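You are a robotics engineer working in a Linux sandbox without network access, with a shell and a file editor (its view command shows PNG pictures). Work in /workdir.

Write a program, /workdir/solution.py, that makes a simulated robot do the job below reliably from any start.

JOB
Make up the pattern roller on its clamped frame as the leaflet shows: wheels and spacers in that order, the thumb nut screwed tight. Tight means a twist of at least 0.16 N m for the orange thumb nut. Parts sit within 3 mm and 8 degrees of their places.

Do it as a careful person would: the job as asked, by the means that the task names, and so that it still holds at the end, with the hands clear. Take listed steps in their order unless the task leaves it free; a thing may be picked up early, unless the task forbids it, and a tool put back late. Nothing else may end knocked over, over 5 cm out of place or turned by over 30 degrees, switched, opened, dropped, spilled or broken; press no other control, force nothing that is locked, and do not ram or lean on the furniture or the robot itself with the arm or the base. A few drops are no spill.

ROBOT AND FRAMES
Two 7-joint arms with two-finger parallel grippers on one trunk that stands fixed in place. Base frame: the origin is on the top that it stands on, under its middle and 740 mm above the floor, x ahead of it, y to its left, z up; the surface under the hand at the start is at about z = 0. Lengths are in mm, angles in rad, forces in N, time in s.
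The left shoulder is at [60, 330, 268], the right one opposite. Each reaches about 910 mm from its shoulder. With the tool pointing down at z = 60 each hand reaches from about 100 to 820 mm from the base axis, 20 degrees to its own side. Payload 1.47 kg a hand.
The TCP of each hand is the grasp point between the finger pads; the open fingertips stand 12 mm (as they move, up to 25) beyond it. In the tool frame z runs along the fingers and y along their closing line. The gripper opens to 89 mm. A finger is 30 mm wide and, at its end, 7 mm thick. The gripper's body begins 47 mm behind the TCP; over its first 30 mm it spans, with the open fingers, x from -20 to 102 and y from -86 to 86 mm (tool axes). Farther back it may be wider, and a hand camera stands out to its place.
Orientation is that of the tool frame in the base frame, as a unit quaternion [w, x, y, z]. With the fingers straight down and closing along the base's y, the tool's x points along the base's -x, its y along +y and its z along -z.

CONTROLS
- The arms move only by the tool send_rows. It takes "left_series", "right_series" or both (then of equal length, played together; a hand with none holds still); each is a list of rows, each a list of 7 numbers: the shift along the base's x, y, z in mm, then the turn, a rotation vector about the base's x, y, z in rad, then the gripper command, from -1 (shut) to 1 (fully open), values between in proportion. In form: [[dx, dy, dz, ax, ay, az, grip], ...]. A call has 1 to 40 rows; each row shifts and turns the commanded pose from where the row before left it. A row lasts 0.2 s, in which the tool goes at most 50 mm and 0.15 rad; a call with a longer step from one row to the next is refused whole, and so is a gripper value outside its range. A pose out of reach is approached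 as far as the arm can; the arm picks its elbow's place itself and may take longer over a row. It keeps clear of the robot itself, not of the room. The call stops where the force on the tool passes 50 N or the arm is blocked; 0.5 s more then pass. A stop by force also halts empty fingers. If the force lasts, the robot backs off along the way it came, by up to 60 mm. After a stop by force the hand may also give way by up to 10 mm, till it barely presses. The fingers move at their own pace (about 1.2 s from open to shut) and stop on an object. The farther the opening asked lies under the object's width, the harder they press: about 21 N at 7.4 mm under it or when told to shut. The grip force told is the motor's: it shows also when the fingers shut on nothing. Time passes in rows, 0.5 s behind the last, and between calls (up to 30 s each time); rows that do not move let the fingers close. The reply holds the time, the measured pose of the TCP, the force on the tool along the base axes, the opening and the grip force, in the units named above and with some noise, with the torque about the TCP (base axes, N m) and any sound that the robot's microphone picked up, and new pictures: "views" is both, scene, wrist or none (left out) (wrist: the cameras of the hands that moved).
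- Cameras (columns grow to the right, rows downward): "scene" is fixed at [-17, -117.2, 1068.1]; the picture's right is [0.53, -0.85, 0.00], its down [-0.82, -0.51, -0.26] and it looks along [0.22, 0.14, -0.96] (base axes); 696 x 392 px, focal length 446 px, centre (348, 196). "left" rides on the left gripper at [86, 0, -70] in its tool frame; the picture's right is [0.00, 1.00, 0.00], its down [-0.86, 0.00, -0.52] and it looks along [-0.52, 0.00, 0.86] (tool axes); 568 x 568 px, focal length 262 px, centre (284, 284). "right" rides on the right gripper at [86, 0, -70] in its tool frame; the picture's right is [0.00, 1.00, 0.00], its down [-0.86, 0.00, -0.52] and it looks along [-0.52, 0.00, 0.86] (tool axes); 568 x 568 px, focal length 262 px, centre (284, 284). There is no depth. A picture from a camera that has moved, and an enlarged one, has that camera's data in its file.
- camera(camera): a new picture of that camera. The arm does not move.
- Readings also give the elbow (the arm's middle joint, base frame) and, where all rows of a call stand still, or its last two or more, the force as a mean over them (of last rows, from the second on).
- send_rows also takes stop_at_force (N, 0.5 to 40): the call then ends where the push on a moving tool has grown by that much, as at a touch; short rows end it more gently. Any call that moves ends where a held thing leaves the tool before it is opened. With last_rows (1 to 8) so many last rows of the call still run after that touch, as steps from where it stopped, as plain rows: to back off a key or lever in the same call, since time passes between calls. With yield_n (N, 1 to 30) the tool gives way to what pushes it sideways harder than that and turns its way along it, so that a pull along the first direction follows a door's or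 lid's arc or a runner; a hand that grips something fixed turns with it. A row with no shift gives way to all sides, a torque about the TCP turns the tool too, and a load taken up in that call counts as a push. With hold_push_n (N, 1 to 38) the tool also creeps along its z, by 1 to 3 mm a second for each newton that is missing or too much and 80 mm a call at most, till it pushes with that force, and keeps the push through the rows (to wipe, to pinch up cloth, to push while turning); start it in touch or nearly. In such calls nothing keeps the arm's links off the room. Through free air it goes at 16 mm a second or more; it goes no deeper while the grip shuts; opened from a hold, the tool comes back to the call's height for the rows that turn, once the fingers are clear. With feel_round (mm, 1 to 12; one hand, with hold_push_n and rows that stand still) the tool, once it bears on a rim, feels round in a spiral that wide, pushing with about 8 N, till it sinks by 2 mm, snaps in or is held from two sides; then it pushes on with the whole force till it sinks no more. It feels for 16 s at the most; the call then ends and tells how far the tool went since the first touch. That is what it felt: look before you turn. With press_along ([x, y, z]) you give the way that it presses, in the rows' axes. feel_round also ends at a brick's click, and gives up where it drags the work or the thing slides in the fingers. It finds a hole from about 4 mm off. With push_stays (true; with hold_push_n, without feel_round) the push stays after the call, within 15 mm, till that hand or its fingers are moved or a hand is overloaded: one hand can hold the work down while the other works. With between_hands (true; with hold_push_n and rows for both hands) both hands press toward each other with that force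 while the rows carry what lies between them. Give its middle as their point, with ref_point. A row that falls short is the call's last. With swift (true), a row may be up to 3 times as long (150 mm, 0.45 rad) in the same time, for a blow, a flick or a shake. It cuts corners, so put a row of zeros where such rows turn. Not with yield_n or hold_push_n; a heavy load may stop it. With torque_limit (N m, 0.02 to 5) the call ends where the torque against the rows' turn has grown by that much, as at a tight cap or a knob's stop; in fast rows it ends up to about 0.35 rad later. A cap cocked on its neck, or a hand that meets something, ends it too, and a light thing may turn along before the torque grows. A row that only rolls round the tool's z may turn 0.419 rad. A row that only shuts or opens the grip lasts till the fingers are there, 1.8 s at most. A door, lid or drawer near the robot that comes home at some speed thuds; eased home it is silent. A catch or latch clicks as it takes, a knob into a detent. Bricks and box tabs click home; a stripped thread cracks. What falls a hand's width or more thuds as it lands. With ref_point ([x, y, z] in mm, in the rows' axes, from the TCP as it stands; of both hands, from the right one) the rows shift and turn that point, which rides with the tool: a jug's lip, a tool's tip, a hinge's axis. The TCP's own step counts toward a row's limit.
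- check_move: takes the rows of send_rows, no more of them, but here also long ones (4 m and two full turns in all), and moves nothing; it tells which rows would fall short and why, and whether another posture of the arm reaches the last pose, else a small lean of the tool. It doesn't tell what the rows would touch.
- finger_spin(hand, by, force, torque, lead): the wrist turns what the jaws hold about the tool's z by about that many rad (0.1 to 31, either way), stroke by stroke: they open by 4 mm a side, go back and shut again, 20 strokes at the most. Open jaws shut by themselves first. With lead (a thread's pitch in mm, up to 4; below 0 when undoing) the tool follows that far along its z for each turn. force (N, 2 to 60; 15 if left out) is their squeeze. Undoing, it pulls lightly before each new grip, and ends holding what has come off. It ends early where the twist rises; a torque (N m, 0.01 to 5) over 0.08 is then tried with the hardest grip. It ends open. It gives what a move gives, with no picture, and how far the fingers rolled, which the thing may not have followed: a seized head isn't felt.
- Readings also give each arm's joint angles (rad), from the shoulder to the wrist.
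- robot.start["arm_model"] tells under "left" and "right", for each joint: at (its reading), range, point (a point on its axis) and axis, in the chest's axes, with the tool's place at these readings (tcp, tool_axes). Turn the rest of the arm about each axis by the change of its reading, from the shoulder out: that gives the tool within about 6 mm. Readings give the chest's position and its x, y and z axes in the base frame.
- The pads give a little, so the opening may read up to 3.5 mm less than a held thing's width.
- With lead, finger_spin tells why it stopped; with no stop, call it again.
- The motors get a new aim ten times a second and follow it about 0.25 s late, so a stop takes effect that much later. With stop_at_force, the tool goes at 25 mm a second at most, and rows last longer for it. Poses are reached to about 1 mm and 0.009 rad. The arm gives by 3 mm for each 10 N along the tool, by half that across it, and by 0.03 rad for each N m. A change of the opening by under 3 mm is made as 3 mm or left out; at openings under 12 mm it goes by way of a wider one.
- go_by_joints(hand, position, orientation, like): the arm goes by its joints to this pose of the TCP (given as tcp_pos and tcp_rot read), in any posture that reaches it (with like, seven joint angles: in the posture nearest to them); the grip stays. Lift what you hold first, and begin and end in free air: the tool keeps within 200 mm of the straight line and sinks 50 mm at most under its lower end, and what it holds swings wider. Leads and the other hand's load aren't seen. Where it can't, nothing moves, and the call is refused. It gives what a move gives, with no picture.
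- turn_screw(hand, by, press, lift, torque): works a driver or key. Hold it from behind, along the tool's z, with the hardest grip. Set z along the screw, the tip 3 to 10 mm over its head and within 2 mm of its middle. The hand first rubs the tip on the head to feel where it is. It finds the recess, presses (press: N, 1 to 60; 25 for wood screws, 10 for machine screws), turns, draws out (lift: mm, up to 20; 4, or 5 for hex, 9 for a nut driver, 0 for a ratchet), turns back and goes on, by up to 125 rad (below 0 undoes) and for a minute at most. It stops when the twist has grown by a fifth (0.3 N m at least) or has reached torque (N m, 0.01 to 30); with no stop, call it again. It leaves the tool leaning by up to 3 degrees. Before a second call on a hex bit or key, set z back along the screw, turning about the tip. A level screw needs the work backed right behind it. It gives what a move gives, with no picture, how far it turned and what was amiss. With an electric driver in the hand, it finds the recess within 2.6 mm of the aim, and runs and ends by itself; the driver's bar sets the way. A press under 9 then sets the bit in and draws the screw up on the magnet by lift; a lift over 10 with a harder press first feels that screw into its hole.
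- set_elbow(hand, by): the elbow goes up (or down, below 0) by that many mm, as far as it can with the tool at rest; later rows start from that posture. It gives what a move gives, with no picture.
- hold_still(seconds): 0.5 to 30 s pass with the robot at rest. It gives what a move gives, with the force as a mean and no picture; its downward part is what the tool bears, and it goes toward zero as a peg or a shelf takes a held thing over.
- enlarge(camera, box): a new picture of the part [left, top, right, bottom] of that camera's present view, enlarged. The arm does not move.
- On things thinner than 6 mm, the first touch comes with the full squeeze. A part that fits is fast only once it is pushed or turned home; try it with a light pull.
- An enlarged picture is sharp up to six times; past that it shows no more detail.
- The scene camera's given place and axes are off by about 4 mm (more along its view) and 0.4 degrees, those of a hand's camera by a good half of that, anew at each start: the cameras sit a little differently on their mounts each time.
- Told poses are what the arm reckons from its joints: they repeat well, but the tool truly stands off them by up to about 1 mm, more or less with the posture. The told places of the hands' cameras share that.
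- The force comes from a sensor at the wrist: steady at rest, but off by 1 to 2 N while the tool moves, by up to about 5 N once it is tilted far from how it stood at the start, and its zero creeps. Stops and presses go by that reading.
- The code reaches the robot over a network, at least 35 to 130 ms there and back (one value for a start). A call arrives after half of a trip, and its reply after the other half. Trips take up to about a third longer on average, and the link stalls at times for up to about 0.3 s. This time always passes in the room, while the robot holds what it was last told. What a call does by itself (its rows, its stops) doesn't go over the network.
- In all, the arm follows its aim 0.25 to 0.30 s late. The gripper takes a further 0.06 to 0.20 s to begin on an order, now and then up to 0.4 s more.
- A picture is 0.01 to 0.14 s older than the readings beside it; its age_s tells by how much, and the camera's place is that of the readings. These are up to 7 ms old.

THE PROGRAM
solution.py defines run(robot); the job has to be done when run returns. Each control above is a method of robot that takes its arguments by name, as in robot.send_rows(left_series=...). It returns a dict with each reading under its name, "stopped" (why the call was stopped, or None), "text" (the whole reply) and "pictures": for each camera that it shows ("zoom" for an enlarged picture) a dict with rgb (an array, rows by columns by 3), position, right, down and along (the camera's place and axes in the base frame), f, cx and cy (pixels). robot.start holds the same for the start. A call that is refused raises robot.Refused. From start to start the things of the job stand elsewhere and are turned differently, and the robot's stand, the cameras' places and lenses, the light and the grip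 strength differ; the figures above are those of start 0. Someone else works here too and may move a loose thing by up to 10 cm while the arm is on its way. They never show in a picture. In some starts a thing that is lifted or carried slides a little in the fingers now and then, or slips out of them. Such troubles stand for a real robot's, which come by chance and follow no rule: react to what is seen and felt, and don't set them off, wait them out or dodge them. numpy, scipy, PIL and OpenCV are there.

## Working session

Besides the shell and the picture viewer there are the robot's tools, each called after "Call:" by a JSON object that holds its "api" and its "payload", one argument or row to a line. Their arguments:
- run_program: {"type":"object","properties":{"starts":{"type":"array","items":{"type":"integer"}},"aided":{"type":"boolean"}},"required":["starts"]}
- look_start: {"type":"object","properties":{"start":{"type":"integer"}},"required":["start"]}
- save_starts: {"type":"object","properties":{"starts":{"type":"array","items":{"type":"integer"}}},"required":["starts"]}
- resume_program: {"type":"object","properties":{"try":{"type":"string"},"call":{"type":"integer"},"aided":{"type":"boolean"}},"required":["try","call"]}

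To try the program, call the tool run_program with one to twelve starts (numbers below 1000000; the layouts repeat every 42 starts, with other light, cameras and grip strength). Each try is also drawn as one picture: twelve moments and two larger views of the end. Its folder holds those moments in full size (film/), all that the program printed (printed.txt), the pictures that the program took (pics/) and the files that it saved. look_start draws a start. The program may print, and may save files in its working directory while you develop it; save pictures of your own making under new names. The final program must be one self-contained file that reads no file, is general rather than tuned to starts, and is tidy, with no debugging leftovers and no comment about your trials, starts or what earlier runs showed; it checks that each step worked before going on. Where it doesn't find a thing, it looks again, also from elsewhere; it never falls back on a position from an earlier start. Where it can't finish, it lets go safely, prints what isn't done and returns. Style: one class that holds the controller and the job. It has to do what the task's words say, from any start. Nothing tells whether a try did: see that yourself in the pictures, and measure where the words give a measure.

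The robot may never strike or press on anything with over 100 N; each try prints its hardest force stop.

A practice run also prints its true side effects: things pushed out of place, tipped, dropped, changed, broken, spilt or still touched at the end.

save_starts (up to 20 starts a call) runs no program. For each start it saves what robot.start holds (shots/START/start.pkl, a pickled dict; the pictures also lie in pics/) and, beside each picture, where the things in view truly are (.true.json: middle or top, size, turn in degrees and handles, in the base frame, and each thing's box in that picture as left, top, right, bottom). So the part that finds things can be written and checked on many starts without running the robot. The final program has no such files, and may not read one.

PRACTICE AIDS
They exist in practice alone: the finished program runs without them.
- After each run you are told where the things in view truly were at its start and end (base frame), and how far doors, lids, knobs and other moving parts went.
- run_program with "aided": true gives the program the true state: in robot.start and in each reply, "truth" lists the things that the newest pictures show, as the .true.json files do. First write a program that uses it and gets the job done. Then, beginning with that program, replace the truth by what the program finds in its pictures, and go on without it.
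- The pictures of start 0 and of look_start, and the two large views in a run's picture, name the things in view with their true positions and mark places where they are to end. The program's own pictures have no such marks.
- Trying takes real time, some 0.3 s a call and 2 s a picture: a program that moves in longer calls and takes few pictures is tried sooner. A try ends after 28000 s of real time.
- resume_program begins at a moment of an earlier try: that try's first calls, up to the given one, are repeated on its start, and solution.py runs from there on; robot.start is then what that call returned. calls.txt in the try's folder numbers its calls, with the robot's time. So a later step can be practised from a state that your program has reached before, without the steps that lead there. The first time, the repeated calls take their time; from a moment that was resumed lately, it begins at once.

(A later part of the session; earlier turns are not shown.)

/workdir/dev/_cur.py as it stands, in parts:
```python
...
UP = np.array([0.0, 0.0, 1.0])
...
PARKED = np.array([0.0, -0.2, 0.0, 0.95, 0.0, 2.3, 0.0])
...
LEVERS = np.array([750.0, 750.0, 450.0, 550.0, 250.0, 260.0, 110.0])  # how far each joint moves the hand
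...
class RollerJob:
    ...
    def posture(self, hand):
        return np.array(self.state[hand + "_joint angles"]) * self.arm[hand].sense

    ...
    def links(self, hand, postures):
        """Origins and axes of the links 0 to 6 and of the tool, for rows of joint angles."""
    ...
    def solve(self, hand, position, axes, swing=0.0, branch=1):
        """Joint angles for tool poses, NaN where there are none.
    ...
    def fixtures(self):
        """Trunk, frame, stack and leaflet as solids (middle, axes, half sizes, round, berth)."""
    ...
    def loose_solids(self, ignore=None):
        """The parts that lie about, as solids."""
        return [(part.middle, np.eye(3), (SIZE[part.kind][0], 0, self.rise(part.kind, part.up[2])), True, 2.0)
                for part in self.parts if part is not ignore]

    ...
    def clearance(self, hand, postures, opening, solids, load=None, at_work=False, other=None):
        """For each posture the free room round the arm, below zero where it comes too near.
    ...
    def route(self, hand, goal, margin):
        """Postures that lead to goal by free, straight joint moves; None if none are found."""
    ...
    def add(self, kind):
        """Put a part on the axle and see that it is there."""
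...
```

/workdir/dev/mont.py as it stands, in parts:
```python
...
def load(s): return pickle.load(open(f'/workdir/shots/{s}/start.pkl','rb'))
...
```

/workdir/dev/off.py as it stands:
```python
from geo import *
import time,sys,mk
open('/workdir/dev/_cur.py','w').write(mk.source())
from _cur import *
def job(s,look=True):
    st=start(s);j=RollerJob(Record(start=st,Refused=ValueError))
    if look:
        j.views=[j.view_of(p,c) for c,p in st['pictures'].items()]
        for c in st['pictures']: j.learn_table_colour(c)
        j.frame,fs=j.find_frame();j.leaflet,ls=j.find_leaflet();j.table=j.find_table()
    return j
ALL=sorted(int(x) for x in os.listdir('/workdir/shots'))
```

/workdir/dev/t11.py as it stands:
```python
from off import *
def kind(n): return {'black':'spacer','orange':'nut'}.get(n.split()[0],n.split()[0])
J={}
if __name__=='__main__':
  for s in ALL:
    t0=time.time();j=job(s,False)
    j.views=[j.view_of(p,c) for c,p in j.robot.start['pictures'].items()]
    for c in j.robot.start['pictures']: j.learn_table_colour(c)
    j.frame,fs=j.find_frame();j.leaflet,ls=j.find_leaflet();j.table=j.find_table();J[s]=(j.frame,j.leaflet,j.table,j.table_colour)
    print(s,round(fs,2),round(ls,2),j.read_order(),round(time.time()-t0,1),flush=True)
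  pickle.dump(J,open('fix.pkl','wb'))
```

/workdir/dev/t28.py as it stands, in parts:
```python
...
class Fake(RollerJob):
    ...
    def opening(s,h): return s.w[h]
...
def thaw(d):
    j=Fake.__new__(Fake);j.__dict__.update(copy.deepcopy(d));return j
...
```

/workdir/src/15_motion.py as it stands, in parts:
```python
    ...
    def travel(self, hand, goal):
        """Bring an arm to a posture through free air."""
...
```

```bash
cd /workdir/dev; cat t12.py | head -40; cat > t29.py <<'E'
from t28 import *
Q=pickle.load(open('hard0.pkl','rb'))+pickle.load(open('hard100.pkl','rb'))
print(len(Q))
for tag,d,h,q in Q:
    j=thaw(d);t=time.time()
    setting=(j.opening(h), j.fixtures() + j.loose_solids(), j.load[h])
    c=j.clearance(h,np.array([j.q[h],q]),*setting)
    res=None
    for m in (22, 14, 8, 8, 4, 4, 2):
        w=j.route(h,q,m)
        if w is not None: res=(m,len(w));break
    print(tag,c.round(1),res,round(time.time()-t,1),np.round(j.q[h],2),np.round(q,2),flush=True)
E
timeout 560 python3 t29.py
```

```text
from t11 import *
J=pickle.load(open('fix.pkl','rb'))
def quick(s):
    j=job(s,False);j.views=[j.view_of(p,c) for c,p in j.robot.start['pictures'].items()]
    j.frame,j.leaflet,j.table,j.table_colour=J[s];return j
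if __name__=='__main__':
  E=[];FP=[];MISS=[]
  for s in ALL:
    j=quick(s);T=[(kind(t['name']),np.array(t['centre'])) for t in truth(s) if t['name']!='leaflet']
    for v in j.views:
        F=j.spot_parts(v)
        for p in F:
            d=min([np.linalg.norm(c-p.middle) for k,c in T if k==p.kind]+[999])
            if d>30: FP.append((s,v.camera,p.kind,p.middle,round(p.error,2),round(d)))
            else: E.append((d,p.error,p.error,p.kind=='spacer',v.camera=='scene'))
        for k,c in T:
            if not any(p.kind==k and np.linalg.norm(c-p.middle)<30 for p in F):
                cov=j.coverage(v,c+(SIZE[k][0]+8)*j.ring(8)).min()
                if cov>0.5: MISS.append((s,v.camera,k,c,round(cov,2)))
  E=np.array(E);print(len(E),np.percentile(E[:,0]/E[:,1],(50,90,99,100)),np.percentile(E[:,2],(1,10,50,90)))
  print('FP',len(FP));[print(f) for f in FP];print('MISS',len(MISS));[print(f) for f in MISS]
  pickle.dump((FP,MISS),open('fp.pkl','wb'))
58
2 spacer to left [46.3 13. ] (8, 4) 3.1 [-1.27  0.18  0.    1.83 -0.    1.14  0.04] [-1.42  0.37  0.    1.96 -0.    0.8   1.46]
2 spacer from left [13.  27.5] (8, 3) 1.1 [-1.42  0.37  0.    1.96 -0.    0.8   1.46] [-1.27  0.18  0.    1.83 -0.    1.14  0.04]
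6 green to left [47.6 21.7] (4, 2) 14.6 [ 0.4  -0.2   0.    0.95  0.    2.3   0.  ] [-2.3   0.33  0.79  2.42  0.25  0.04  2.36]
6 green from left [21.7 34.2] (8, 3) 0.9 [-2.3   0.33  0.79  2.42  0.25  0.04  2.36] [-2.37  0.67  1.4   2.33 -0.25  0.92  1.34]
6 blue to left [47.6 22.7] (22, 2) 2.4 [ 0.4  -0.2   0.    0.95  0.    2.3   0.  ] [ 2.89 -1.12  1.13  2.91 -2.1  -1.23 -0.3 ]
6 blue from left [29.5 20.1] (8, 2) 6.5 [ 2.89 -1.12  1.13  2.91 -2.1  -1.23 -0.3 ] [-1.2  -0.11  0.    2.17  0.    1.09  0.11]
8 spacer to right [46.3 27. ] (4, 2) 12.6 [ 1.18  0.82 -0.    0.84  0.    1.48 -0.13] [ 0.36  0.66  1.42  2.26 -0.84  0.96 -0.18]
8 spacer from right [27.  27.5] (8, 2) 3.3 [ 0.36  0.66  1.42  2.26 -0.84  0.96 -0.18] [ 1.18  0.82 -0.    0.84  0.    1.48 -0.13]
12 blue to right [47.5 33.3] (14, 2) 2.3 [ 0.4  -0.2   0.    0.95  0.    2.3   0.  ] [ 0.4   0.68  1.37  2.22 -0.85  0.96  0.06]
16 spacer from right [25.1 33.9] (14, 3) 0.8 [ 2.2   0.3  -0.89  2.09  0.07  0.89 -1.45] [ 1.11  0.63  0.22  1.55 -0.04  1.14  0.54]
17 yellow to left [47.5 24.6] (22, 2) 1.4 [ 0.2  -0.2   0.    0.95  0.    2.3   0.  ] [-2.15 -0.62  0.84  2.88 -2.5  -0.81  1.39]
17 yellow from left [26.2 20.1] (22, 3) 0.8 [-2.15 -0.62  0.84  2.88 -2.5  -0.81  1.39] [-0.92 -0.79 -0.    2.69 -0.    1.24 -0.13]
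18 blue to right [47.5 35.2] None 25.7 [ 0.61 -0.78  0.    2.69  0.    1.24  0.61] [-2.77 -1.12 -1.13  2.92  2.1  -1.22  0.55]
18 blue from right [35.2 20.1] None 23.5 [-2.77 -1.12 -1.13  2.92  2.1  -1.22  0.55] [ 0.61 -0.78  0.    2.69  0.    1.24  0.61]
18 spacer to right [46.3 32.8] (8, 3) 4.4 [ 0.61 -0.78  0.    2.69  0.    1.24  0.61] [ 2.21 -0.42  0.    2.89  0.    0.68  0.11]
18 spacer from right [32.8 27.5] (8, 3) 3.4 [ 2.21 -0.42  0.    2.89  0.    0.68  0.11] [ 0.61 -0.78  0.    2.69  0.    1.24  0.61]
26 nut to right [47.6 18.5] (14, 2) 3.9 [-0.4  -0.2   0.    0.95  0.    2.3   0.  ] [-2.79 -1.11 -1.01  2.98  2.19 -1.2  -0.84]
28 green to right [47.5 20. ] (8, 2) 4.8 [-0.4  -0.2   0.    0.95  0.    2.3   0.  ] [ 1.27  0.31  0.27  2.11 -0.03  0.69 -0.96]
28 green from right [20. 47.] (8, 3) 1.9 [ 1.27  0.31  0.27  2.11 -0.03  0.69 -0.96] [ 0.8  -0.25  0.01  2.77  0.    0.55  0.02]
29 red to left [47.6 30.1] (14, 2) 1.2 [-1.14  0.08  0.    1.95 -0.    1.11 -0.09] [-1.68  0.26  0.3   2.33  0.32  0.22  2.45]
29 red from left [30.1 47. ] (22, 3) 0.2 [-1.68  0.26  0.3   2.33  0.32  0.22  2.45] [-1.65  0.34  0.76  2.1  -0.08  1.14  0.48]
35 green to left [47.6 28.4] (22, 3) 1.8 [ 0.4  -0.2   0.    0.95  0.    2.3   0.  ] [-1.5   0.14  0.    2.3  -0.    0.7  -0.32]
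36 red to left [47.5 22.9] (4, 2) 13.9 [ 0.4  -0.2   0.    0.95  0.    2.3   0.  ] [-2.31  0.39  0.86  2.32  0.22  0.23 -1.04]
36 red from left [22.9 31.9] (14, 3) 0.6 [-2.31  0.39  0.86  2.32  0.22  0.23 -1.04] [-2.19  0.41  1.13  2.21 -0.14  1.17 -2.51]
37 green from left [42. 47.] (22, 3) 1.0 [ 0.92 -0.28 -0.02  2.76 -0.    0.66  0.44] [-1.    0.22  0.01  2.18 -0.    0.76  0.32]
39 nut from left [32.8 47.5] (14, 3) 2.6 [-1.07  0.96 -0.37  1.06  0.11  1.23 -1.29] [ 0.31 -0.03 -0.29  2.46 -0.    0.91  0.03]
0 green to left [47.5 20. ] (22, 3) 1.5 [ 0.4  -0.2   0.    0.95  0.    2.3   0.  ] [-1.75  0.21  0.22  2.25 -0.02  0.63 -0.56]
0 green from left [20. 47.] (22, 4) 0.6 [-1.75  0.21  0.22  2.25 -0.02  0.63 -0.56] [ 0.48 -0.29 -0.02  2.8  -0.    0.56 -0.06]
1 spacer to right [42.4 15.1] (8, 3) 2.7 [ 1.14  0.48  0.    1.39 -0.    1.27  0.09] [ 1.34  0.35  0.01  2.02 -0.    0.77 -1.47]
1 spacer from right [16.  28.4] (8, 3) 1.2 [ 1.34  0.35  0.01  2.02 -0.    0.77 -1.47] [ 0.93  0.57  0.01  1.66 -0.    0.91 -1.16]
5 red from left [25.2 20.1] (14, 2) 1.6 [-2.01 -0.61  0.87  2.87 -2.49 -0.81 -0.02] [-0.38 -0.7   0.    2.64  0.    1.2  -0.38]
7 blue from left [23.6 47. ] (14, 4) 1.6 [-2.04 -0.46  0.56  2.87 -2.57 -0.73 -1.82] [-0.63  0.23  0.49  2.19 -0.04  0.85  0.66]
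8 spacer to right [47.6 34.3] (8, 3) 6.5 [ 0.2  -0.2   0.    0.95  0.    2.3   0.  ] [ 0.38  0.68  1.39  2.23 -0.84  0.97  0.06]
8 spacer from right [34.3 27.5] (8, 3) 3.2 [ 0.38  0.68  1.39  2.23 -0.84  0.97  0.06] [ 1.18  0.82 -0.    0.84  0.    1.48 -0.13]
12 green to left [47.5 23.7] (14, 2) 2.1 [-0.   -0.2   0.    0.95  0.    2.3   0.  ] [-0.65  0.33 -1.02  2.25  0.41  0.76  0.01]
15 green to left [47.5 34.2] (14, 2) 2.9 [ 0.4  -0.2   0.    0.95  0.    2.3   0.  ] [-1.33  0.22 -0.    2.19  0.    0.72  1.03]
17 yellow to right [47.5 15.3] (22, 3) 0.2 [ 1.25  0.05 -0.    1.99  0.    1.11 -0.06] [ 1.39  0.21 -0.    2.21  0.    0.72  0.87]
18 spacer to left [46.3 17.8] (14, 2) 1.8 [-1.18  0.28  0.    1.69 -0.    1.17  0.13] [-0.78  0.68 -0.68  1.65  0.49  0.99 -1.23]
18 blue to left [40.5 19.6] (8, 2) 7.8 [ 0.2  -0.2   0.    0.95  0.    2.3   0.  ] [-1.43  0.29 -0.26  2.13  0.35  0.7   1.64]
18 spacer to left [38.7 21.4] (8, 2) 3.3 [-1.38  0.09  0.12  2.33 -0.    0.87  0.05] [-0.92  0.86 -1.26  1.91  0.93  1.12  0.05]
18 spacer from left [21.4 27.5] (8, 3) 4.6 [-0.92  0.86 -1.26  1.91  0.93  1.12  0.05] [-1.18  0.28  0.    1.69 -0.    1.17  0.13]
20 spacer to right [47.6 33.8] (2, 3) 25.4 [-0.4  -0.2   0.    0.95  0.    2.3   0.  ] [ 0.37  0.69  1.38  2.21 -0.85  0.98  0.04]
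20 spacer from right [33.8 27.5] (8, 2) 2.7 [ 0.37  0.69  1.38  2.21 -0.85  0.98  0.04] [ 1.25  0.05  0.    1.99 -0.    1.11 -0.06]
20 yellow to right [47.6 14.8] (14, 3) 2.4 [ 1.25  0.05  0.    1.99 -0.    1.11 -0.06] [ 0.15  0.62  1.5   2.37 -0.82  0.92  1.42]
20 yellow from right [17.  20.1] (8, 2) 2.9 [ 0.15  0.62  1.5   2.37 -0.82  0.92  1.42] [ 1.25  0.05  0.    1.99 -0.    1.11 -0.06]
21 nut to left [47.5 17.6] (8, 2) 4.7 [ 0.4  -0.2   0.    0.95  0.    2.3   0.  ] [-1.32  0.46 -0.    1.82  0.    0.86  2.21]
21 nut from left [17.6 24.3] (8, 3) 1.4 [-1.32  0.46 -0.    1.82  0.    0.86  2.21] [-1.13  0.09 -0.    1.94  0.    1.11 -0.09]
26 red to left [47.6 21.5] (22, 3) 1.1 [-0.94 -0.3   0.04  2.77  0.01  0.74 -0.12] [-2.19  0.28  0.66  2.33  0.27  0.33  2.15]
26 nut to left [47.6 31.4] (4, 3) 10.8 [-0.74  0.2  -0.07  2.18  0.01  1.23 -0.02] [-0.4   0.69 -1.39  2.21  0.85  0.98 -0.07]
26 nut from left [31.4 24.3] (14, 2) 1.5 [-0.4   0.69 -1.39  2.21  0.85  0.98 -0.07] [-1.2  -0.13  0.    2.19  0.    1.08  0.11]
28 green to right [47.5 17.2] (8, 2) 7.7 [-0.4  -0.2   0.    0.95  0.    2.3   0.  ] [ 1.52  0.33 -0.    2.04  0.    0.77 -1.1 ]
28 green from right [17.2 20.1] (14, 3) 0.3 [ 1.52  0.33 -0.    2.04  0.    0.77 -1.1 ] [ 1.36  0.16 -0.    1.85  0.    1.13  0.06]
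34 red to left [47.5 38.7] (8, 3) 10.1 [-1.33 -0.19  0.    2.24  0.    1.08 -0.02] [-0.38  0.68 -1.37  2.22  0.85  0.97 -0.04]
34 red from left [42.1 20.1] (8, 2) 4.7 [-0.38  0.68 -1.37  2.22  0.85  0.97 -0.04] [-1.33 -0.19  0.    2.24  0.    1.08 -0.02]
35 green to left [47.6 20.5] (8, 2) 6.6 [ 0.4  -0.2   0.    0.95  0.    2.3   0.  ] [-1.73  0.21  0.22  2.25 -0.02  0.63 -0.55]
35 green from left [20.5 47. ] (14, 3) 1.3 [-1.73  0.21  0.22  2.25 -0.02  0.63 -0.55] [ 0.02 -0.2   0.01  2.72  0.    0.56  0.03]
37 green from left [42. 47.] (22, 3) 1.4 [ 0.69 -0.22 -0.01  2.71 -0.    0.66  0.21] [-0.94  0.33  0.    2.01 -0.    0.81  0.11]
39 spacer from left [21.4 47.5] (22, 2) 2.1 [-1.08  0.95 -0.26  1.02  0.08  1.64 -0.3 ] [ 0.21  0.12  0.07  2.28 -0.    1.2   0.01]
```

```bash
cd /workdir/runs; ls | tail -30 | tr '\n' ' '; echo; for f in 02[2-5]*/log.txt; do n=$(grep -c REFUSED $f); [ $n -gt 0 ] && echo $f $n; done; grep -h REFUSED 02[2-5]*/log.txt | sed 's/^[0-9]* //' | cut -c1-200 | sort | uniq -c | sort -rn | head; grep -n "route\|REFUSED\|go_by" 025_start21/log.txt | tail -60 | cut -c1-220
```

```text
021_start5 022_start37 023_start0 023_start10 023_start11 023_start13 023_start2 023_start3 023_start4 023_start5 023_start6 023_start7 023_start8 023_start9 024_start1 024_start13 024_start14 024_start15 024_start16 024_start17 024_start19 024_start20 024_start22 024_start24 024_start25 024_start26 025_start18 025_start21 025_start23 025_start27 
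023_start0/log.txt 2
023_start13/log.txt 1
023_start3/log.txt 1
023_start4/log.txt 2
023_start5/log.txt 1
023_start8/log.txt 1
024_start1/log.txt 1
024_start13/log.txt 1
024_start15/log.txt 3
024_start17/log.txt 2
024_start19/log.txt 2
024_start20/log.txt 1
024_start25/log.txt 1
024_start26/log.txt 1
025_start18/log.txt 1
025_start23/log.txt 1
     22 go_by_joints REFUSED it found no way there; nothing moved
548:317 592.2 go_by_joints l {}  0.02 -> [339.5  49.9 229.4] F [-0.4, 0.2, 0.2] Tz 0.0 w 65.9 0.0 
549:318 594.4 go_by_joints l {}  0.0 -> [442.2 171.3 382.7] F [-0.1, 0.1, 0.4] Tz -0.01 w 65.9 0.1 
550:319 595.8 go_by_joints l {}  0.01 -> [427.6 330.7 524.7] F [-0.2, 0.0, 0.8] Tz 0.0 w 65.9 0.1 
551:320 597.2 go_by_joints l {}  0.01 -> [306.8 433.8 630.7] F [-0.2, 0.3, 0.5] Tz 0.01 w 65.9 0.0 
553:## route ['right'] None 2.0s
554:## route ['right'] None 2.5s
555:## route ['right'] None 3.3s
556:## route ['right'] None 3.5s
557:## route ['right'] None 4.0s
558:## route ['right'] None 4.4s
559:## route ['right'] None 5.3s
563:## route ['left'] None 1.5s
564:## route ['left'] None 2.2s
565:## route ['left'] None 2.9s
566:## route ['left'] None 3.1s
567:## route ['left'] 3 4.2s
568:323 645.5 go_by_joints l {}  0.01 -> [428.  330.7 525.9] F [-0.5, 0.3, 0.4] Tz -0.01 w 65.9 0.0 
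569:324 647.0 go_by_joints l {}  0.02 -> [442.6 171.4 384.1] F [-0.4, 0.4, 0.4] Tz 0.0 w 65.9 0.0 
570:325 648.6 go_by_joints l {}  0.03 -> [339.3  49.7 229.5] F [-0.1, 0.5, 0.4] Tz 0.0 w 65.9 0.1 
571:326 650.0 go_by_joints l {}  0.01 -> [179.5  40.2  92.1] F [-0.4, 0.5, 0.4] Tz 0.0 w 65.9 0.1 
572:327 652.7 go_by_joints l {}  0.07 -> [139.1 -81.3  91.8] F [-0.4, 0.3, 0.4] Tz 0.0 w 65.9 0.0 
573:328 655.5 go_by_joints l {}  0.02 -> [  25.4 -195.7   86.8] F [-0.3, 0.3, 0.5] Tz 0.01 w 65.9 0.0 
574:329 657.7 go_by_joints l {}  0.03 -> [   7.5 -208.9   88. ] F [-0.4, 0.4, 0.3] Tz -0.01 w 65.9 0.0 
585:## route ['left'] None 0.4s
586:## route ['left'] None 1.0s
587:## route ['left'] None 1.8s
588:## route ['left'] None 1.7s
589:## route ['left'] None 2.1s
590:## route ['left'] None 2.1s
591:## route ['left'] None 2.4s
594:## route ['left'] None 0.3s
595:## route ['left'] None 0.9s
596:## route ['left'] None 1.7s
597:## route ['left'] None 1.8s
598:## route ['left'] None 2.2s
599:## route ['left'] None 2.1s
600:## route ['left'] None 2.6s
603:## route ['left'] None 0.4s
604:## route ['left'] None 1.0s
605:## route ['left'] None 1.8s
606:## route ['left'] None 1.8s
607:## route ['left'] None 2.2s
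608:## route ['left'] None 2.3s
609:## route ['left'] None 2.7s
612:## route ['left'] None 0.4s
613:## route ['left'] None 1.0s
614:## route ['left'] None 1.6s
615:## route ['left'] None 1.6s
616:## route ['left'] None 2.0s
617:## route ['left'] None 2.0s
618:## route ['left'] None 2.5s
620:## route ['left'] None 0.4s
621:## route ['left'] None 0.9s
622:## route ['left'] 3 1.0s
623:335 702.6 go_by_joints l {}  0.04 -> [  25.7 -195.4   86.6] F [-0.4, 0.3, 0.4] Tz 0.01 w 65.9 0.0 
624:336 704.3 go_by_joints l {}  0.0 -> [  82.4 -106.1   89.9] F [-0.3, 0.3, 0.4] Tz -0.01 w 65.9 0.0 
625:337 706.0 go_by_joints l {}  0.01 -> [119.9  -4.8 128.3] F [-0.4, 0.2, 0.3] Tz -0.03 w 65.9 0.0 
626:338 707.8 go_by_joints l {}  0.19 -> [415.4 142.7 391.8] F [-0.4, 0.2, 0.3] Tz -0.01 w 65.9 0.1 
627:339 709.3 go_by_joints l {}  0.02 -> [416.8 315.5 524.8] F [-0.4, 0.6, 0.1] Tz 0.0 w 65.9 0.0 
628:340 711.5 go_by_joints l {}  0.01 -> [308.2 434.5 630.3] F [0.1, 0.4, 0.3] Tz 0.0 w 65.9 0.0 
```

```bash
cd /workdir/runs; for f in 024_start15 024_start17 023_start0 024_start19; do echo == $f; grep -n -B3 -A3 REFUSED $f/log.txt | cut -c1-200; done | head -90; sed -n 520,585p 025_start21/log.txt | cut -c1-260
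```

```text
== 024_start15
121-## route ['right'] 2 0.2s
122-63 88.8 go_by_joints r {}  0.05 -> [ 120.7 -159.5  120. ] F [-0.1, -0.1, -0.3] Tz -0.01 w 51.9 20.4 
123-64 90.6 go_by_joints r {}  0.01 -> [215.2   6.2 200.4] F [-0.4, -0.4, -0.3] Tz -0.04 w 51.9 20.3 
124:65 go_by_joints REFUSED it found no way there; nothing moved
125:66 go_by_joints REFUSED it found no way there; nothing moved
126-67 92.0 go_by_joints r {}  0.04 -> [225.4  33.4 229.3] F [-0.4, -0.2, -0.3] Tz -0.04 w 51.9 20.6 
127-68 93.1 go_by_joints r {}  0.06 -> [229.1  53.1 255.2] F [0.1, -0.9, -0.1] Tz 0.03 w 51.9 20.2 
128-69 94.8 go_by_joints r {}  0.04 -> [224.4  74.6 292.1] F [-0.1, -0.7, -0.4] Tz -0.01 w 51.9 20.6 
--
448-## route ['right'] 2 0.2s
449-257 395.0 go_by_joints r {}  0.08 -> [ 126.  -122.4  166.6] F [-0.1, -0.2, -0.4] Tz -0.01 w 30.9 20.5 
450-258 396.7 go_by_joints r {}  0.05 -> [229.5  30.4 247.2] F [-0.3, -0.5, -0.3] Tz -0.01 w 30.3 21.2 
451:259 go_by_joints REFUSED it found no way there; nothing moved
452-260 398.1 go_by_joints r {}  0.01 -> [240.2  92.6 279.9] F [0.1, -1.0, 0.3] Tz 0.01 w 30.3 20.8 
453-261 399.4 go_by_joints r {}  0.02 -> [228.3 137.9 282.9] F [-0.4, -0.3, -0.4] Tz -0.05 w 30.3 20.9 
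454-262 401.5 go_by_joints r {}  0.01 -> [206.  152.8 203.5] F [-0.2, -0.1, -0.3] Tz -0.02 w 30.3 21.1 
== 024_start17
124-## pick [] True 0.5s
125-## route ['left'] 1 0.0s
126-67 90.6 go_by_joints l {}  0.02 -> [340.7 568.8 164.6] F [0.8, 0.3, -0.5] Tz 0.0 w 52.1 27.7 
127:68 go_by_joints REFUSED it found no way there; nothing moved
128-69 91.8 go_by_joints l {}  0.03 -> [449.8 477.2 232.4] F [0.9, 0.7, -0.5] Tz -0.1 w 52.1 27.4 
129-70 93.0 go_by_joints l {}  0.02 -> [486.9 329.7 283.5] F [0.2, 0.8, -0.2] Tz -0.11 w 52.1 27.4 
130-71 94.5 go_by_joints l {}  0.01 -> [352.1  98.7 283.6] F [-0.3, 0.2, -0.1] Tz 0.01 w 52.1 28.0 
--
409-## route ['left'] 2 0.3s
410-246 361.5 go_by_joints l {}  0.02 -> [220.8 342.7 169.7] F [0.2, 0.1, -0.2] Tz -0.01 w 51.7 27.5 
411-247 363.1 go_by_joints l {}  0.03 -> [426.4 240.8 214.7] F [0.3, 0.8, -0.1] Tz -0.11 w 51.7 26.9 
412:248 go_by_joints REFUSED it found no way there; nothing moved
413-249 364.3 go_by_joints l {}  0.07 -> [464.  160.9 297. ] F [0.2, 1.0, 0.1] Tz -0.15 w 51.7 26.7 
414-250 365.5 go_by_joints l {}  0.02 -> [434.9  78.6 366.7] F [-0.5, 0.7, -0.3] Tz -0.08 w 51.7 27.1 
415-251 367.0 go_by_joints l {}  0.01 -> [280.8  -1.  345.8] F [-0.9, 0.8, 0.0] Tz 0.07 w 51.7 27.4 
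== 023_start0
287-## pick [] True 0.4s
288-## route ['left'] 1 0.0s
289-168 271.2 go_by_joints l {}  0.02 -> [389.3 208.4 163.9] F [0.5, -0.9, 0.7] Tz 0.06 w 52.1 20.5 
290:169 go_by_joints REFUSED it found no way there; nothing moved
291-170 272.5 go_by_joints l {}  0.02 -> [414.2 116.9 224.3] F [0.8, -0.3, 1.0] Tz -0.05 w 52.1 20.5 
292-171 273.8 go_by_joints l {}  0.01 -> [385.1  31.  268.6] F [0.7, 1.3, 0.6] Tz -0.13 w 52.1 20.3 
293-172 276.1 go_by_joints l {}  0.05 -> [259.  -41.3 267.8] F [0.1, 1.8, -0.4] Tz 0.03 w 52.1 20.5 
--
355-## pick [] True 0.5s
356-## route ['right'] 1 0.0s
357-214 343.3 go_by_joints r {}  0.01 -> [ 422.4 -273.4  173.8] F [0.0, -0.4, -0.8] Tz 0.05 w 24.0 20.4 
358:215 go_by_joints REFUSED it found no way there; nothing moved
359-216 344.5 go_by_joints r {}  0.04 -> [ 463.1 -168.4  236.3] F [0.1, -0.3, -0.5] Tz 0.04 w 24.0 21.1 
360-217 345.7 go_by_joints r {}  0.03 -> [440.5 -56.9 279.1] F [0.3, -0.2, -0.8] Tz 0.06 w 24.0 20.7 
361-218 347.3 go_by_joints r {}  0.03 -> [294.3  69.6 274.1] F [-0.1, -0.6, -1.0] Tz -0.02 w 24.0 20.7 
== 024_start19
119-## route ['left'] 2 0.1s
120-62 79.3 go_by_joints l {}  0.01 -> [246.1 413.8 124. ] F [0.0, 0.3, -0.6] Tz 0.0 w 51.8 27.3 
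121-63 80.9 go_by_joints l {}  0.07 -> [473.3 372.2 255.8] F [-0.1, 0.3, -0.2] Tz -0.03 w 51.8 27.1 
122:64 go_by_joints REFUSED it found no way there; nothing moved
123-65 82.0 go_by_joints l {}  0.04 -> [517.6 280.1 355.7] F [0.6, 0.1, 0.0] Tz -0.05 w 51.8 27.0 
124-66 83.2 go_by_joints l {}  0.04 -> [495.8 158.4 423.2] F [-0.1, 0.4, -1.3] Tz -0.01 w 51.8 26.9 
125-67 84.7 go_by_joints l {}  0.03 -> [332.3 -22.  367.6] F [0.0, 0.2, -0.3] Tz 0.01 w 51.8 27.0 
--
286-## route ['left'] 2 0.1s
287-172 243.9 go_by_joints l {}  0.02 -> [300.8 288.1 126.9] F [-0.4, 0.0, 0.5] Tz 0.02 w 24.0 27.6 
288-173 245.4 go_by_joints l {}  0.04 -> [442.9 180.7 228.2] F [-0.3, 0.2, 0.1] Tz 0.0 w 24.0 28.1 
289:174 go_by_joints REFUSED it found no way there; nothing moved
290-175 246.5 go_by_joints l {}  0.04 -> [442.7  94.9 283. ] F [-0.7, 0.6, -0.4] Tz 0.02 w 24.0 27.9 
291-176 247.6 go_by_joints l {}  0.01 -> [400.3  17.  313. ] F [-0.1, 0.1, 0.1] Tz 0.02 w 24.0 28.1 
292-177 249.8 go_by_joints l {}  0.03 -> [266.2 -44.6 285.6] F [-0.4, 0.3, 0.1] Tz 0.06 w 24.0 28.0 
303 545.2 go_by_joints l {}  0.18 -> [ 264.8 -118.9  226.7] F [-0.2, 0.2, 0.4] Tz 0.0 w 80.0 0.0 
304 enlarge {'camera': 'left', 'box': [230, 199, 332, 301]} {'5.57 times; it has an f, cx and cy of its own': ''}
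## find_part ['blue'] (array([ 265.17, -120.14,   97.12]), array([0., 0., 1.]), 0.15, 'guess', array([ 265.57, -119.3 ,  105.  ]), [([35.0, -218.0, 26.0], 90)]) 0.3s
## height_on_axle ['left', 'blue'] None 1.1s
305 camera {'camera': 'scene'} {'taken': ''}
## note_parts [] ('scene', 'nut(145,-227)~8 yellow(271,151)~11 spacer(180,56)~18', 904) 0.1s
306 camera {'camera': 'right'} {'taken': ''}
## note_parts [] ('right', 'nut(145,-227)~8 yellow(271,151)~11 spacer(180,56)~18 spacer(630,-399)~22 blue(28,-213)~30', 821) 0.1s
## plan_grasp [] left cost 0.8 False at [  27.67 -212.93   10.  ] tilt -0.19 lean 0.00 head 1.69 open 66.0 q [-1.1   0.33 -0.54  2.17  0.4   0.53  2.66] 6.4s
307 553.8 send_rows l {} [0. 0. 0. 0.]  -> [ 264.9 -118.8  226.8] F [-0.3, 0.0, 0.4] Tz 0.01 w 65.9 0.0 
## route ['left'] 3 0.9s
308 556.6 go_by_joints l {}  0.06 -> [ 301.4 -103.   298.4] F [-0.4, 0.2, 0.5] Tz 0.0 w 65.9 0.1 
309 559.5 go_by_joints l {}  0.05 -> [243.7 -47.7 190.6] F [-0.3, 0.2, 0.5] Tz 0.0 w 65.9 0.1 
310 561.6 go_by_joints l {}  0.02 -> [180.2  40.2  92.6] F [0.3, -0.1, 0.4] Tz 0.0 w 65.9 0.1 
311 564.3 go_by_joints l {}  0.09 -> [139.  -81.1  91.4] F [-0.2, 0.5, -0.1] Tz -0.01 w 65.9 0.0 
312 567.1 go_by_joints l {}  0.03 -> [  26.  -196.1   87.2] F [-0.4, -0.2, 0.6] Tz 0.0 w 65.9 0.0 
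313 camera {'camera': 'left'} {'taken': ''}
## note_parts [] ('left', 'nut(143,-225)~7 yellow(271,151)~11 spacer(180,56)~18 spacer(630,-399)~22 blue(39,-235)~16', 785) 0.0s
314 enlarge {'camera': 'left', 'box': [225, 231, 362, 369]} {'4.12 times; it has an f, cx and cy of its own': ''}
## find_part ['blue'] (array([  41.87, -245.98,   10.  ]), array([0., 0., 1.]), 0.25, 'guess', array([  39.24, -234.82,   10.  ]), [([35.0, -218.0, 26.0], 90)]) 0.3s
## find_fallen ['blue'] (array([  35.36, -217.56,   26.03]), array([-0.95,  0.3 ,  0.  ]), 0.72, 'guess', array([  39.24, -234.82,   10.  ]), [([35.0, -218.0, 26.0], 90)]) 6.0s
## pick [] False 7.3s
## plan_grasp [] right cost 2.1 False at [  35.36 -217.56   26.03] tilt 0.85 lean 0.00 head -0.30 open 66.0 q [-2.14  0.89 -1.49  2.66  0.47  1.39  2.25] 8.1s
## route ['left'] None 0.9s
## route ['left'] None 1.1s
## route ['left'] 2 1.4s
315 587.9 go_by_joints l {}  0.06 -> [141.2 -80.7  91.6] F [-0.2, 0.1, 0.4] Tz 0.0 w 65.9 0.0 
316 590.6 go_by_joints l {}  0.01 -> [179.9  40.   92.4] F [-0.3, -0.4, 0.4] Tz 0.0 w 65.9 0.0 
317 592.2 go_by_joints l {}  0.02 -> [339.5  49.9 229.4] F [-0.4, 0.2, 0.2] Tz 0.0 w 65.9 0.0 
318 594.4 go_by_joints l {}  0.0 -> [442.2 171.3 382.7] F [-0.1, 0.1, 0.4] Tz -0.01 w 65.9 0.1 
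319 595.8 go_by_joints l {}  0.01 -> [427.6 330.7 524.7] F [-0.2, 0.0, 0.8] Tz 0.0 w 65.9 0.1 
320 597.2 go_by_joints l {}  0.01 -> [306.8 433.8 630.7] F [-0.2, 0.3, 0.5] Tz 0.01 w 65.9 0.0 
321 598.5 send_rows r {} [0. 0. 0. 0.]  -> [ 307.9 -434.6  630.9] F [-0.3, 0.5, -0.5] Tz 0.0 w 66.6 0.1 
## route ['right'] None 2.0s
## route ['right'] None 2.5s
## route ['right'] None 3.3s
## route ['right'] None 3.5s
## route ['right'] None 4.0s
## route ['right'] None 4.4s
## route ['right'] None 5.3s
## pick RAISED RuntimeError('the right arm found no free way')
## plan_grasp [] left cost 1.8 False at [  35.36 -217.56   26.03] tilt -0.22 lean 0.00 head 2.84 open 66.0 q [-1.71  0.4  -0.03  1.96  0.33  0.78  1.47] 8.0s
322 630.2 send_rows l {} [0. 0. 0. 0.]  -> [307.  434.6 630.6] F [-0.4, 0.4, 0.5] Tz 0.0 w 65.9 0.2 
## route ['left'] None 1.5s
## route ['left'] None 2.2s
## route ['left'] None 2.9s
## route ['left'] None 3.1s
## route ['left'] 3 4.2s
323 645.5 go_by_joints l {}  0.01 -> [428.  330.7 525.9] F [-0.5, 0.3, 0.4] Tz -0.01 w 65.9 0.0 
324 647.0 go_by_joints l {}  0.02 -> [442.6 171.4 384.1] F [-0.4, 0.4, 0.4] Tz 0.0 w 65.9 0.0 
325 648.6 go_by_joints l {}  0.03 -> [339.3  49.7 229.5] F [-0.1, 0.5, 0.4] Tz 0.0 w 65.9 0.1 
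326 650.0 go_by_joints l {}  0.01 -> [179.5  40.2  92.1] F [-0.4, 0.5, 0.4] Tz 0.0 w 65.9 0.1 
327 652.7 go_by_joints l {}  0.07 -> [139.1 -81.3  91.8] F [-0.4, 0.3, 0.4] Tz 0.0 w 65.9 0.0 
328 655.5 go_by_joints l {}  0.02 -> [  25.4 -195.7   86.8] F [-0.3, 0.3, 0.5] Tz 0.01 w 65.9 0.0 
329 657.7 go_by_joints l {}  0.03 -> [   7.5 -208.9   88. ] F [-0.4, 0.4, 0.3] Tz -0.01 w 65.9 0.0 
330 camera {'camera': 'left'} {'taken': ''}
## note_parts [] ('left', 'blue(54,-225)~12 nut(143,-225)~7 yellow(271,151)~11 spacer(180,56)~18 spacer(630,-399)~22', 739) 0.0s
331 enlarge {'camera': 'left', 'box': [214, 239, 347, 372]} {'4.27 times; it has an f, cx and cy of its own': ''}
## find_part ['blue'] (array([  64.71, -223.9 ,   10.  ]), array([0., 0., 1.]), 0.17, 'guess', array([  54.09, -224.52,   10.  ]), [([35.0, -218.0, 26.0], 90)]) 0.3s
## find_fallen ['blue'] (array([  34.79, -218.16,   26.36]), array([-0.94,  0.33,  0.04]), 0.67, 'guess', array([  54.11, -224.5 ,   10.  ]), [([35.0, -218.0, 26.0], 90)]) 6.1s
332 667.1 send_rows l {'stop_at_force': 5.0} [  6.83  -2.88 -34.93   0.  ]  -> [  14.2 -211.6   53. ] F [-0.3, 0.2, 0.6] Tz 0.0 w 65.9 0.0 
333 668.0 send_rows l {'stop_at_force': 5.0} [  3.3   -1.16 -14.56   0.  ]  -> [  14.1 -211.6   53.2] F [-0.3, 0.1, 0.6] Tz 0.0 w 65.9 0.0 {'left hand out of reach, approached as far as the arm can': "row 1 (row 1: the arm would meet the robot's body; short by
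334 670.3 send_rows l {'stop_at_force': 15.0} [-7.37  2.19 34.98  0.  ]  -> [   6.9 -209.6   87.9] F [-0.2, 0.3, 0.5] Tz 0.0 w 65.9 0.0 
## pick [] False 20.4s
## plan_grasp [] right cost 2.9 False at [  34.79 -218.16   26.36] tilt -0.53 lean 0.00 head 2.81 open 66.0 q [ 2.56 -0.49 -0.19  2.94 -0.31  1.2  -0.21] 8.2s
## route ['left'] None 0.4s
```

```bash
cd /workdir/dev; cat ed.py; cp -r ../src src_before_rrt; cat > e1.py <<'E'
from ed import *
between('/workdir/src/15_motion.py','    def route(self','    def travel(self','''    def route(self, hand, goal, margin):
        """Postures that lead to goal by free, straight joint moves; None if none are found.

        The arm keeps the margin all the way, but for near an end that has less room itself.
        """
        ends = np.array([self.posture(hand), goal])
        setting = (self.opening(hand), self.fixtures() + self.loose_solids(), self.load[hand])
        at_ends = self.clearance(hand, ends, *setting)

        def free(postures):
            away = np.maximum(np.abs(postures[:, None] - ends) @ LEVERS - 150, 0)
            wanted = np.minimum(margin, (at_ends - 2 + away * margin / 400).min(1))
            return self.clearance(hand, postures, *setting) >= wanted

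        def advance(one, two):
            postures = np.linspace(one, two, 2 + int(np.abs(two - one) @ LEVERS / (margin + 8)))
            for first in range(1, len(postures), 24):
                clear = free(postures[first:first + 24])
                if not clear.all():
                    return postures[max(first + np.argmin(clear) - 2, 0)]
            return two

        def passable(one, two):
            return free(np.linspace(one, two, 12)).all() and advance(one, two) is two

        if passable(*ends):
            return [goal]
        nodes = self.waypoints(hand, ends)
        nodes = nodes[free(nodes)]
        way = self.shortest_way(hand, np.vstack([ends, nodes]), passable)
        if way is None:
            nodes = self.explore(hand, ends, advance)
            way = None if nodes is None else self.shortest_way(hand, np.vstack([ends, nodes]), passable, True)
        return way

    def waypoints(self, hand, ends):
        """Postures through which a route between two postures may well lead."""
        origins, axes = self.links(hand, ends)
        outward = np.einsum("nji,nj->ni", axes[:, 7] * (-1, -1, 1), (origins[:, 7] - origins[:, 0]) * (1, 1, 0))
        swings = ends[:, 6] - np.pi + np.arctan2(outward[:, 1], outward[:, 0])
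        raised = [self.solve(hand, origins[:, 7] + lift * UP, axes[:, 7], swings) for lift in (50, 130, 230)]
        shares = self.random.uniform(size=(60, 1))
        between = ends[0] + shares * (ends[1] - ends[0])
        upright = between + self.random.uniform(0, 1, (60, 1)) * (PARKED - between) * (0, 1, 1, 1, 1, 1, 0)
        nodes = np.vstack([*raised, *self.trail[hand][-16:], upright + self.random.normal(0, 0.15, upright.shape),
                           *(end + self.random.normal(0, spread, (12, 7)) for end in ends for spread in (0.15, 0.4))])
        limits = self.arm[hand].limits
        return np.clip(nodes[np.isfinite(nodes[:, 0])], limits[:, 0] + 0.1, limits[:, 1] - 0.1)

    def explore(self, hand, ends, advance):
        """Grow trees of free moves from both ends till they meet; the postures on that way, or None."""
        limits = self.arm[hand].limits + (0.1, -0.1)
        trees = [Record(nodes=[end], parents=[None]) for end in ends]

        def grow(tree, aim, stride):
            lengths = np.linalg.norm((tree.nodes - aim) * LEVERS, axis=1)
            near = tree.nodes[np.argmin(lengths)]
            step = aim if lengths.min() < stride else near + (aim - near) * stride / lengths.min()
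            reached = advance(near, step)
            if np.array_equal(reached, near):
                return None
            tree.nodes.append(reached)
            tree.parents.append(np.argmin(lengths))
            return reached

        def branch(tree, index):
            return [] if index == 0 else branch(tree, tree.parents[index]) + [tree.nodes[index]]

        for _ in range(1200):
            one, other = trees if self.random.uniform() < 0.5 else trees[::-1]
            around = one.nodes[self.random.integers(len(one.nodes))]
            aim = around + self.random.normal(0, self.random.choice((60, 200, 600)), 7) / LEVERS
            reached = grow(one, np.clip(aim, *limits.T), 300)
            if reached is not None and grow(other, reached, np.inf) is reached:
                first, second = (branch(tree, len(tree.nodes) - 1) for tree in trees)
                return first + second[-2::-1]
        return None

    def shortest_way(self, hand, nodes, passable, chained=False):
        """The shortest way from the first of these postures to the second; a load is kept low."""
        costs = np.linalg.norm((nodes[:, None] - nodes) * LEVERS, axis=-1) + 150
        if self.load[hand] is not None:
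            heights = np.maximum(self.links(hand, nodes)[0][:, 7, 2] - 220, 0)
            costs += 2 * (heights[:, None] + heights)
        chain = [0, *range(2, len(nodes)), 1] * chained
        passed = set(zip(chain, chain[1:]))
        for _ in range(len(nodes) ** 2 if chained else 100):
            lengths, before = dijkstra(costs, indices=0, return_predecessors=True)
            if not np.isfinite(lengths[1]):
                break
            way = [1]
            while way[0] != 0:
                way.insert(0, before[way[0]])
            for one, two in zip(way, way[1:]):
                if (one, two) not in passed and not passable(nodes[one], nodes[two]):
                    costs[one, two] = costs[two, one] = np.inf
                    break
                passed.add((one, two))
            else:
                return list(nodes[way[1:]])
        return None

''')
E
python3 e1.py; cat t11.py | head -20; cat base.py | head -30
```

```text
def edit(p,*pairs):
    p='/workdir/'+p
    s=open(p).read()
    for a,b in pairs:
        assert s.count(a)==1,(p,a,s.count(a))
        s=s.replace(a,b)
    open(p,'w').write(s)
def between(p,a,b,new):
    p='/workdir/'+p
    s=open(p).read();i=s.index(a);j=s.index(b,i+1) if b else len(s)
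    open(p,'w').write(s[:i]+new+s[j:])
from off import *
def kind(n): return {'black':'spacer','orange':'nut'}.get(n.split()[0],n.split()[0])
J={}
if __name__=='__main__':
  for s in ALL:
    t0=time.time();j=job(s,False)
    j.views=[j.view_of(p,c) for c,p in j.robot.start['pictures'].items()]
    for c in j.robot.start['pictures']: j.learn_table_colour(c)
    j.frame,fs=j.find_frame();j.leaflet,ls=j.find_leaflet();j.table=j.find_table();J[s]=(j.frame,j.leaflet,j.table,j.table_colour)
    print(s,round(fs,2),round(ls,2),j.read_order(),round(time.time()-t0,1),flush=True)
  pickle.dump(J,open('fix.pkl','wb'))
import numpy as np, pickle, time, json
from scipy.spatial.transform import Rotation as Rot
np.set_printoptions(precision=2,suppress=True,linewidth=160)
DOWN=np.diag([-1.,1,-1])
def rz(a): return Rot.from_rotvec([0,0,a]).as_matrix()
def ry(a): return Rot.from_rotvec([0,a,0]).as_matrix()
def ori(yaw,tilt=0): return rz(yaw)@DOWN@ry(tilt)
class B:
    def __init__(s,robot):
        s.r=robot; s.last=robot.start; s.grip={'left':1,'right':1}
    def call(s,name,**k):
        r=getattr(s.r,name)(**k)
        if 'left_tcp_pos' in r: s.last=r
        return r
    def pos(s,h): return np.array(s.last[h+'_tcp_pos'])
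    def rot(s,h):
        q=s.last[h+'_tcp_rot']; return Rot.from_quat([q[1],q[2],q[3],q[0]]).as_matrix()
    def extra(s,r):
        return {k:v for k,v in r.items() if k not in('text','pictures','truth','chest position','chest axes') and not k.startswith(('left_','right_')) and v is not None}
    def show(s,h,tag='',r=None):
        r=r or s.last
        print(tag,np.array(r[h+'_tcp_pos']),'F',r[h+'_force'],'T',r[h+'_ft_torque'],'w',r[h+'_gripper_width'],'gf',r[h+'_grip_force'],s.extra(r))
    def rows(s,h,rows,tag='',**k):
        r=s.call('send_rows',**{h+'_series':[[float(x) for x in w] for w in rows]},**k); s.show(h,tag); return r
    def go(s,h,p,R=None,grip=None,step=45,tag='',**k):
        if grip is not None: s.grip[h]=grip
        d=np.array(p,float)-s.pos(h)
        w=np.zeros(3) if R is None else Rot.from_matrix(R@s.rot(h).T).as_rotvec()
        n=int(max(1,np.ceil(np.linalg.norm(d)/step),np.ceil(np.linalg.norm(w)/0.14)))
        return s.rows(h,[[*(d/n),*(w/n),s.grip[h]]]*n,tag,**k)Traceback (most recent call last):
  File "/workdir/dev/e1.py", line 2, in <module>
    between('/workdir/src/15_motion.py','    def route(self','    def travel(self','''    def route(self, hand, goal, margin):
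    ~~~~~~~^^^^^^^^^^^^^^^^^^^^^^^^^^^^^^^^^^^^^^^^^^^^^^^^^^^^^^^^^^^^^^^^^^^^^^^^^^^^^^^^^^^^^^^^^^^^^^^^^^^^^^^^^^^^^^^^^^^
            """Postures that lead to goal by free, straight joint moves; None if none are found.
            ^^^^^^^^^^^^^^^^^^^^^^^^^^^^^^^^^^^^^^^^^^^^^^^^^^^^^^^^^^^^^^^^^^^^^^^^^^^^^^^^^^^^
    ...<99 lines>...
    
    
    ''')
    ^^^^
  File "/workdir/dev/ed.py", line 10, in between
    s=open(p).read();i=s.index(a);j=s.index(b,i+1) if b else len(s)
      ~~~~^^^
FileNotFoundError: [Errno 2] No such file or directory: '/workdir//workdir/src/15_motion.py'
```

```bash
cd /workdir/dev; sed -i "s#'/workdir/src/15_motion.py'#'src/15_motion.py'#" e1.py; python3 e1.py; cat off.py | head -20; cat > t29.py <<'E'
from t28 import *
Q=pickle.load(open('hard0.pkl','rb'))+pickle.load(open('hard100.pkl','rb'))
T=[];M=[]
for tag,d,h,q in Q[int(sys.argv[1])::2]:
    j=thaw(d);t=time.time()
    setting=(j.opening(h), j.fixtures() + j.loose_solids(), j.load[h])
    c=j.clearance(h,np.array([j.q[h],q]),*setting)
    res=None
    for m in (22, 14, 8, 4, 2):
        w=j.route(h,q,m)
        if w is not None:
            W=np.array([j.q[h]]+w);res=(m,len(w),round(np.linalg.norm(np.diff(W,axis=0)*LEVERS,axis=1).sum()),round(np.linalg.norm((W[0]-W[-1])*LEVERS)),round(j.links(h,W)[0][:,7,2].max()));break
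    print(tag,c.round(1),res,round(time.time()-t,1),flush=True)
E
(timeout 560 python3 t29.py 0 > a.txt &  timeout 560 python3 t29.py 1 > b.txt; wait); cat a.txt b.txt
```

```text
from geo import *
import time,sys,mk
open('/workdir/dev/_cur.py','w').write(mk.source())
from _cur import *
def job(s,look=True):
    st=start(s);j=RollerJob(Record(start=st,Refused=ValueError))
    if look:
        j.views=[j.view_of(p,c) for c,p in st['pictures'].items()]
        for c in st['pictures']: j.learn_table_colour(c)
        j.frame,fs=j.find_frame();j.leaflet,ls=j.find_leaflet();j.table=j.find_table()
    return j
ALL=sorted(int(x) for x in os.listdir('/workdir/shots'))
2 spacer to left [46.3 13. ] (22, 3, 526, 268, 227) 2.1
6 green to left [47.6 21.7] (22, 3, 2674, 2334, 630) 2.9
6 blue to left [47.6 22.7] (22, 3, 2902, 2548, 630) 2.7
8 spacer to right [46.3 27. ] (22, 4, 2174, 1214, 425) 9.5
12 blue to right [47.5 33.3] (22, 3, 1557, 1213, 630) 1.3
17 yellow to left [47.5 24.6] (22, 2, 2638, 2358, 630) 1.6
18 blue to right [47.5 35.2] (22, 4, 3245, 2729, 449) 3.5
18 spacer to right [46.3 32.8] (22, 3, 1471, 1240, 227) 1.3
26 nut to right [47.6 18.5] (22, 3, 2933, 2502, 716) 1.6
28 green from right [20. 47.] (22, 4, 1668, 679, 365) 1.9
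29 red from left [30.1 47. ] (22, 3, 869, 421, 230) 0.2
36 red to left [47.5 22.9] (22, 2, 2618, 2315, 630) 3.8
37 green from left [42. 47.] (22, 3, 1895, 1528, 470) 1.9
0 green to left [47.5 20. ] (22, 2, 1955, 1843, 630) 2.3
1 spacer to right [42.4 15.1] (22, 4, 1855, 442, 771) 3.4
5 red from left [25.2 20.1] (22, 3, 1829, 1523, 227) 1.5
8 spacer to right [47.6 34.3] (22, 3, 1763, 1225, 630) 1.3
12 green to left [47.5 23.7] (22, 3, 1207, 1136, 630) 1.8
17 yellow to right [47.5 15.3] (22, 3, 525, 251, 235) 0.4
18 blue to left [40.5 19.6] (22, 4, 1689, 1512, 630) 2.7
18 spacer from left [21.4 27.5] (22, 4, 2090, 789, 685) 1.6
20 spacer from right [33.8 27.5] (22, 4, 2125, 1052, 390) 3.8
20 yellow from right [17.  20.1] (22, 5, 1653, 1199, 243) 0.9
21 nut from left [17.6 24.3] (22, 4, 1814, 413, 252) 1.7
26 nut to left [47.6 31.4] (22, 3, 2689, 772, 636) 8.3
28 green to right [47.5 17.2] (22, 3, 2166, 1664, 630) 2.2
34 red to left [47.5 38.7] (22, 6, 1255, 1163, 227) 6.6
35 green to left [47.6 20.5] (22, 3, 2016, 1834, 630) 1.8
37 green from left [42. 47.] (22, 4, 1863, 1348, 421) 2.1
2 spacer from left [13.  27.5] (22, 4, 1123, 268, 227) 0.9
6 green from left [21.7 34.2] (22, 4, 1639, 473, 294) 4.8
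6 blue from left [29.5 20.1] (22, 4, 3762, 3318, 654) 2.6
8 spacer from right [27.  27.5] (22, 5, 2212, 1214, 395) 3.7
16 spacer from right [25.1 33.9] (22, 4, 1588, 1059, 134) 2.2
17 yellow from left [26.2 20.1] (22, 4, 1768, 1318, 277) 0.7
18 blue from right [35.2 20.1] (22, 4, 3979, 2729, 840) 2.9
18 spacer from right [32.8 27.5] (22, 3, 1689, 1240, 227) 2.6
28 green to right [47.5 20. ] (22, 5, 2156, 1526, 630) 5.2
29 red to left [47.6 30.1] (22, 3, 903, 621, 227) 2.6
35 green to left [47.6 28.4] (22, 3, 1973, 1681, 630) 2.9
36 red from left [22.9 31.9] (22, 3, 516, 348, 95) 1.4
39 nut from left [32.8 47.5] (22, 3, 1984, 1501, 415) 0.7
0 green from left [20. 47.] (22, 4, 2189, 1742, 405) 2.0
1 spacer from right [16.  28.4] (22, 4, 1178, 402, 426) 2.5
7 blue from left [23.6 47. ] (22, 6, 2303, 1473, 500) 2.8
8 spacer from right [34.3 27.5] (22, 5, 2608, 1186, 422) 2.8
15 green to left [47.5 34.2] (22, 3, 2151, 1557, 630) 3.2
18 spacer to left [46.3 17.8] (22, 4, 783, 560, 267) 2.3
18 spacer to left [38.7 21.4] (22, 4, 1090, 975, 117) 1.1
20 spacer to right [47.6 33.8] (22, 3, 1530, 1344, 630) 2.0
20 yellow to right [47.6 14.8] (22, 4, 1398, 1199, 227) 3.6
21 nut to left [47.5 17.6] (22, 3, 1779, 1530, 630) 3.1
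26 red to left [47.6 21.5] (22, 3, 1882, 1132, 383) 1.4
26 nut from left [31.4 24.3] (22, 4, 1705, 1082, 472) 2.0
28 green from right [17.2 20.1] (22, 4, 662, 257, 231) 2.6
34 red from left [42.1 20.1] (22, 5, 1521, 1163, 253) 4.6
35 green from left [20.5 47. ] (22, 5, 2324, 1378, 233) 1.7
39 spacer from left [21.4 47.5] (22, 4, 2088, 1356, 592) 1.7
```

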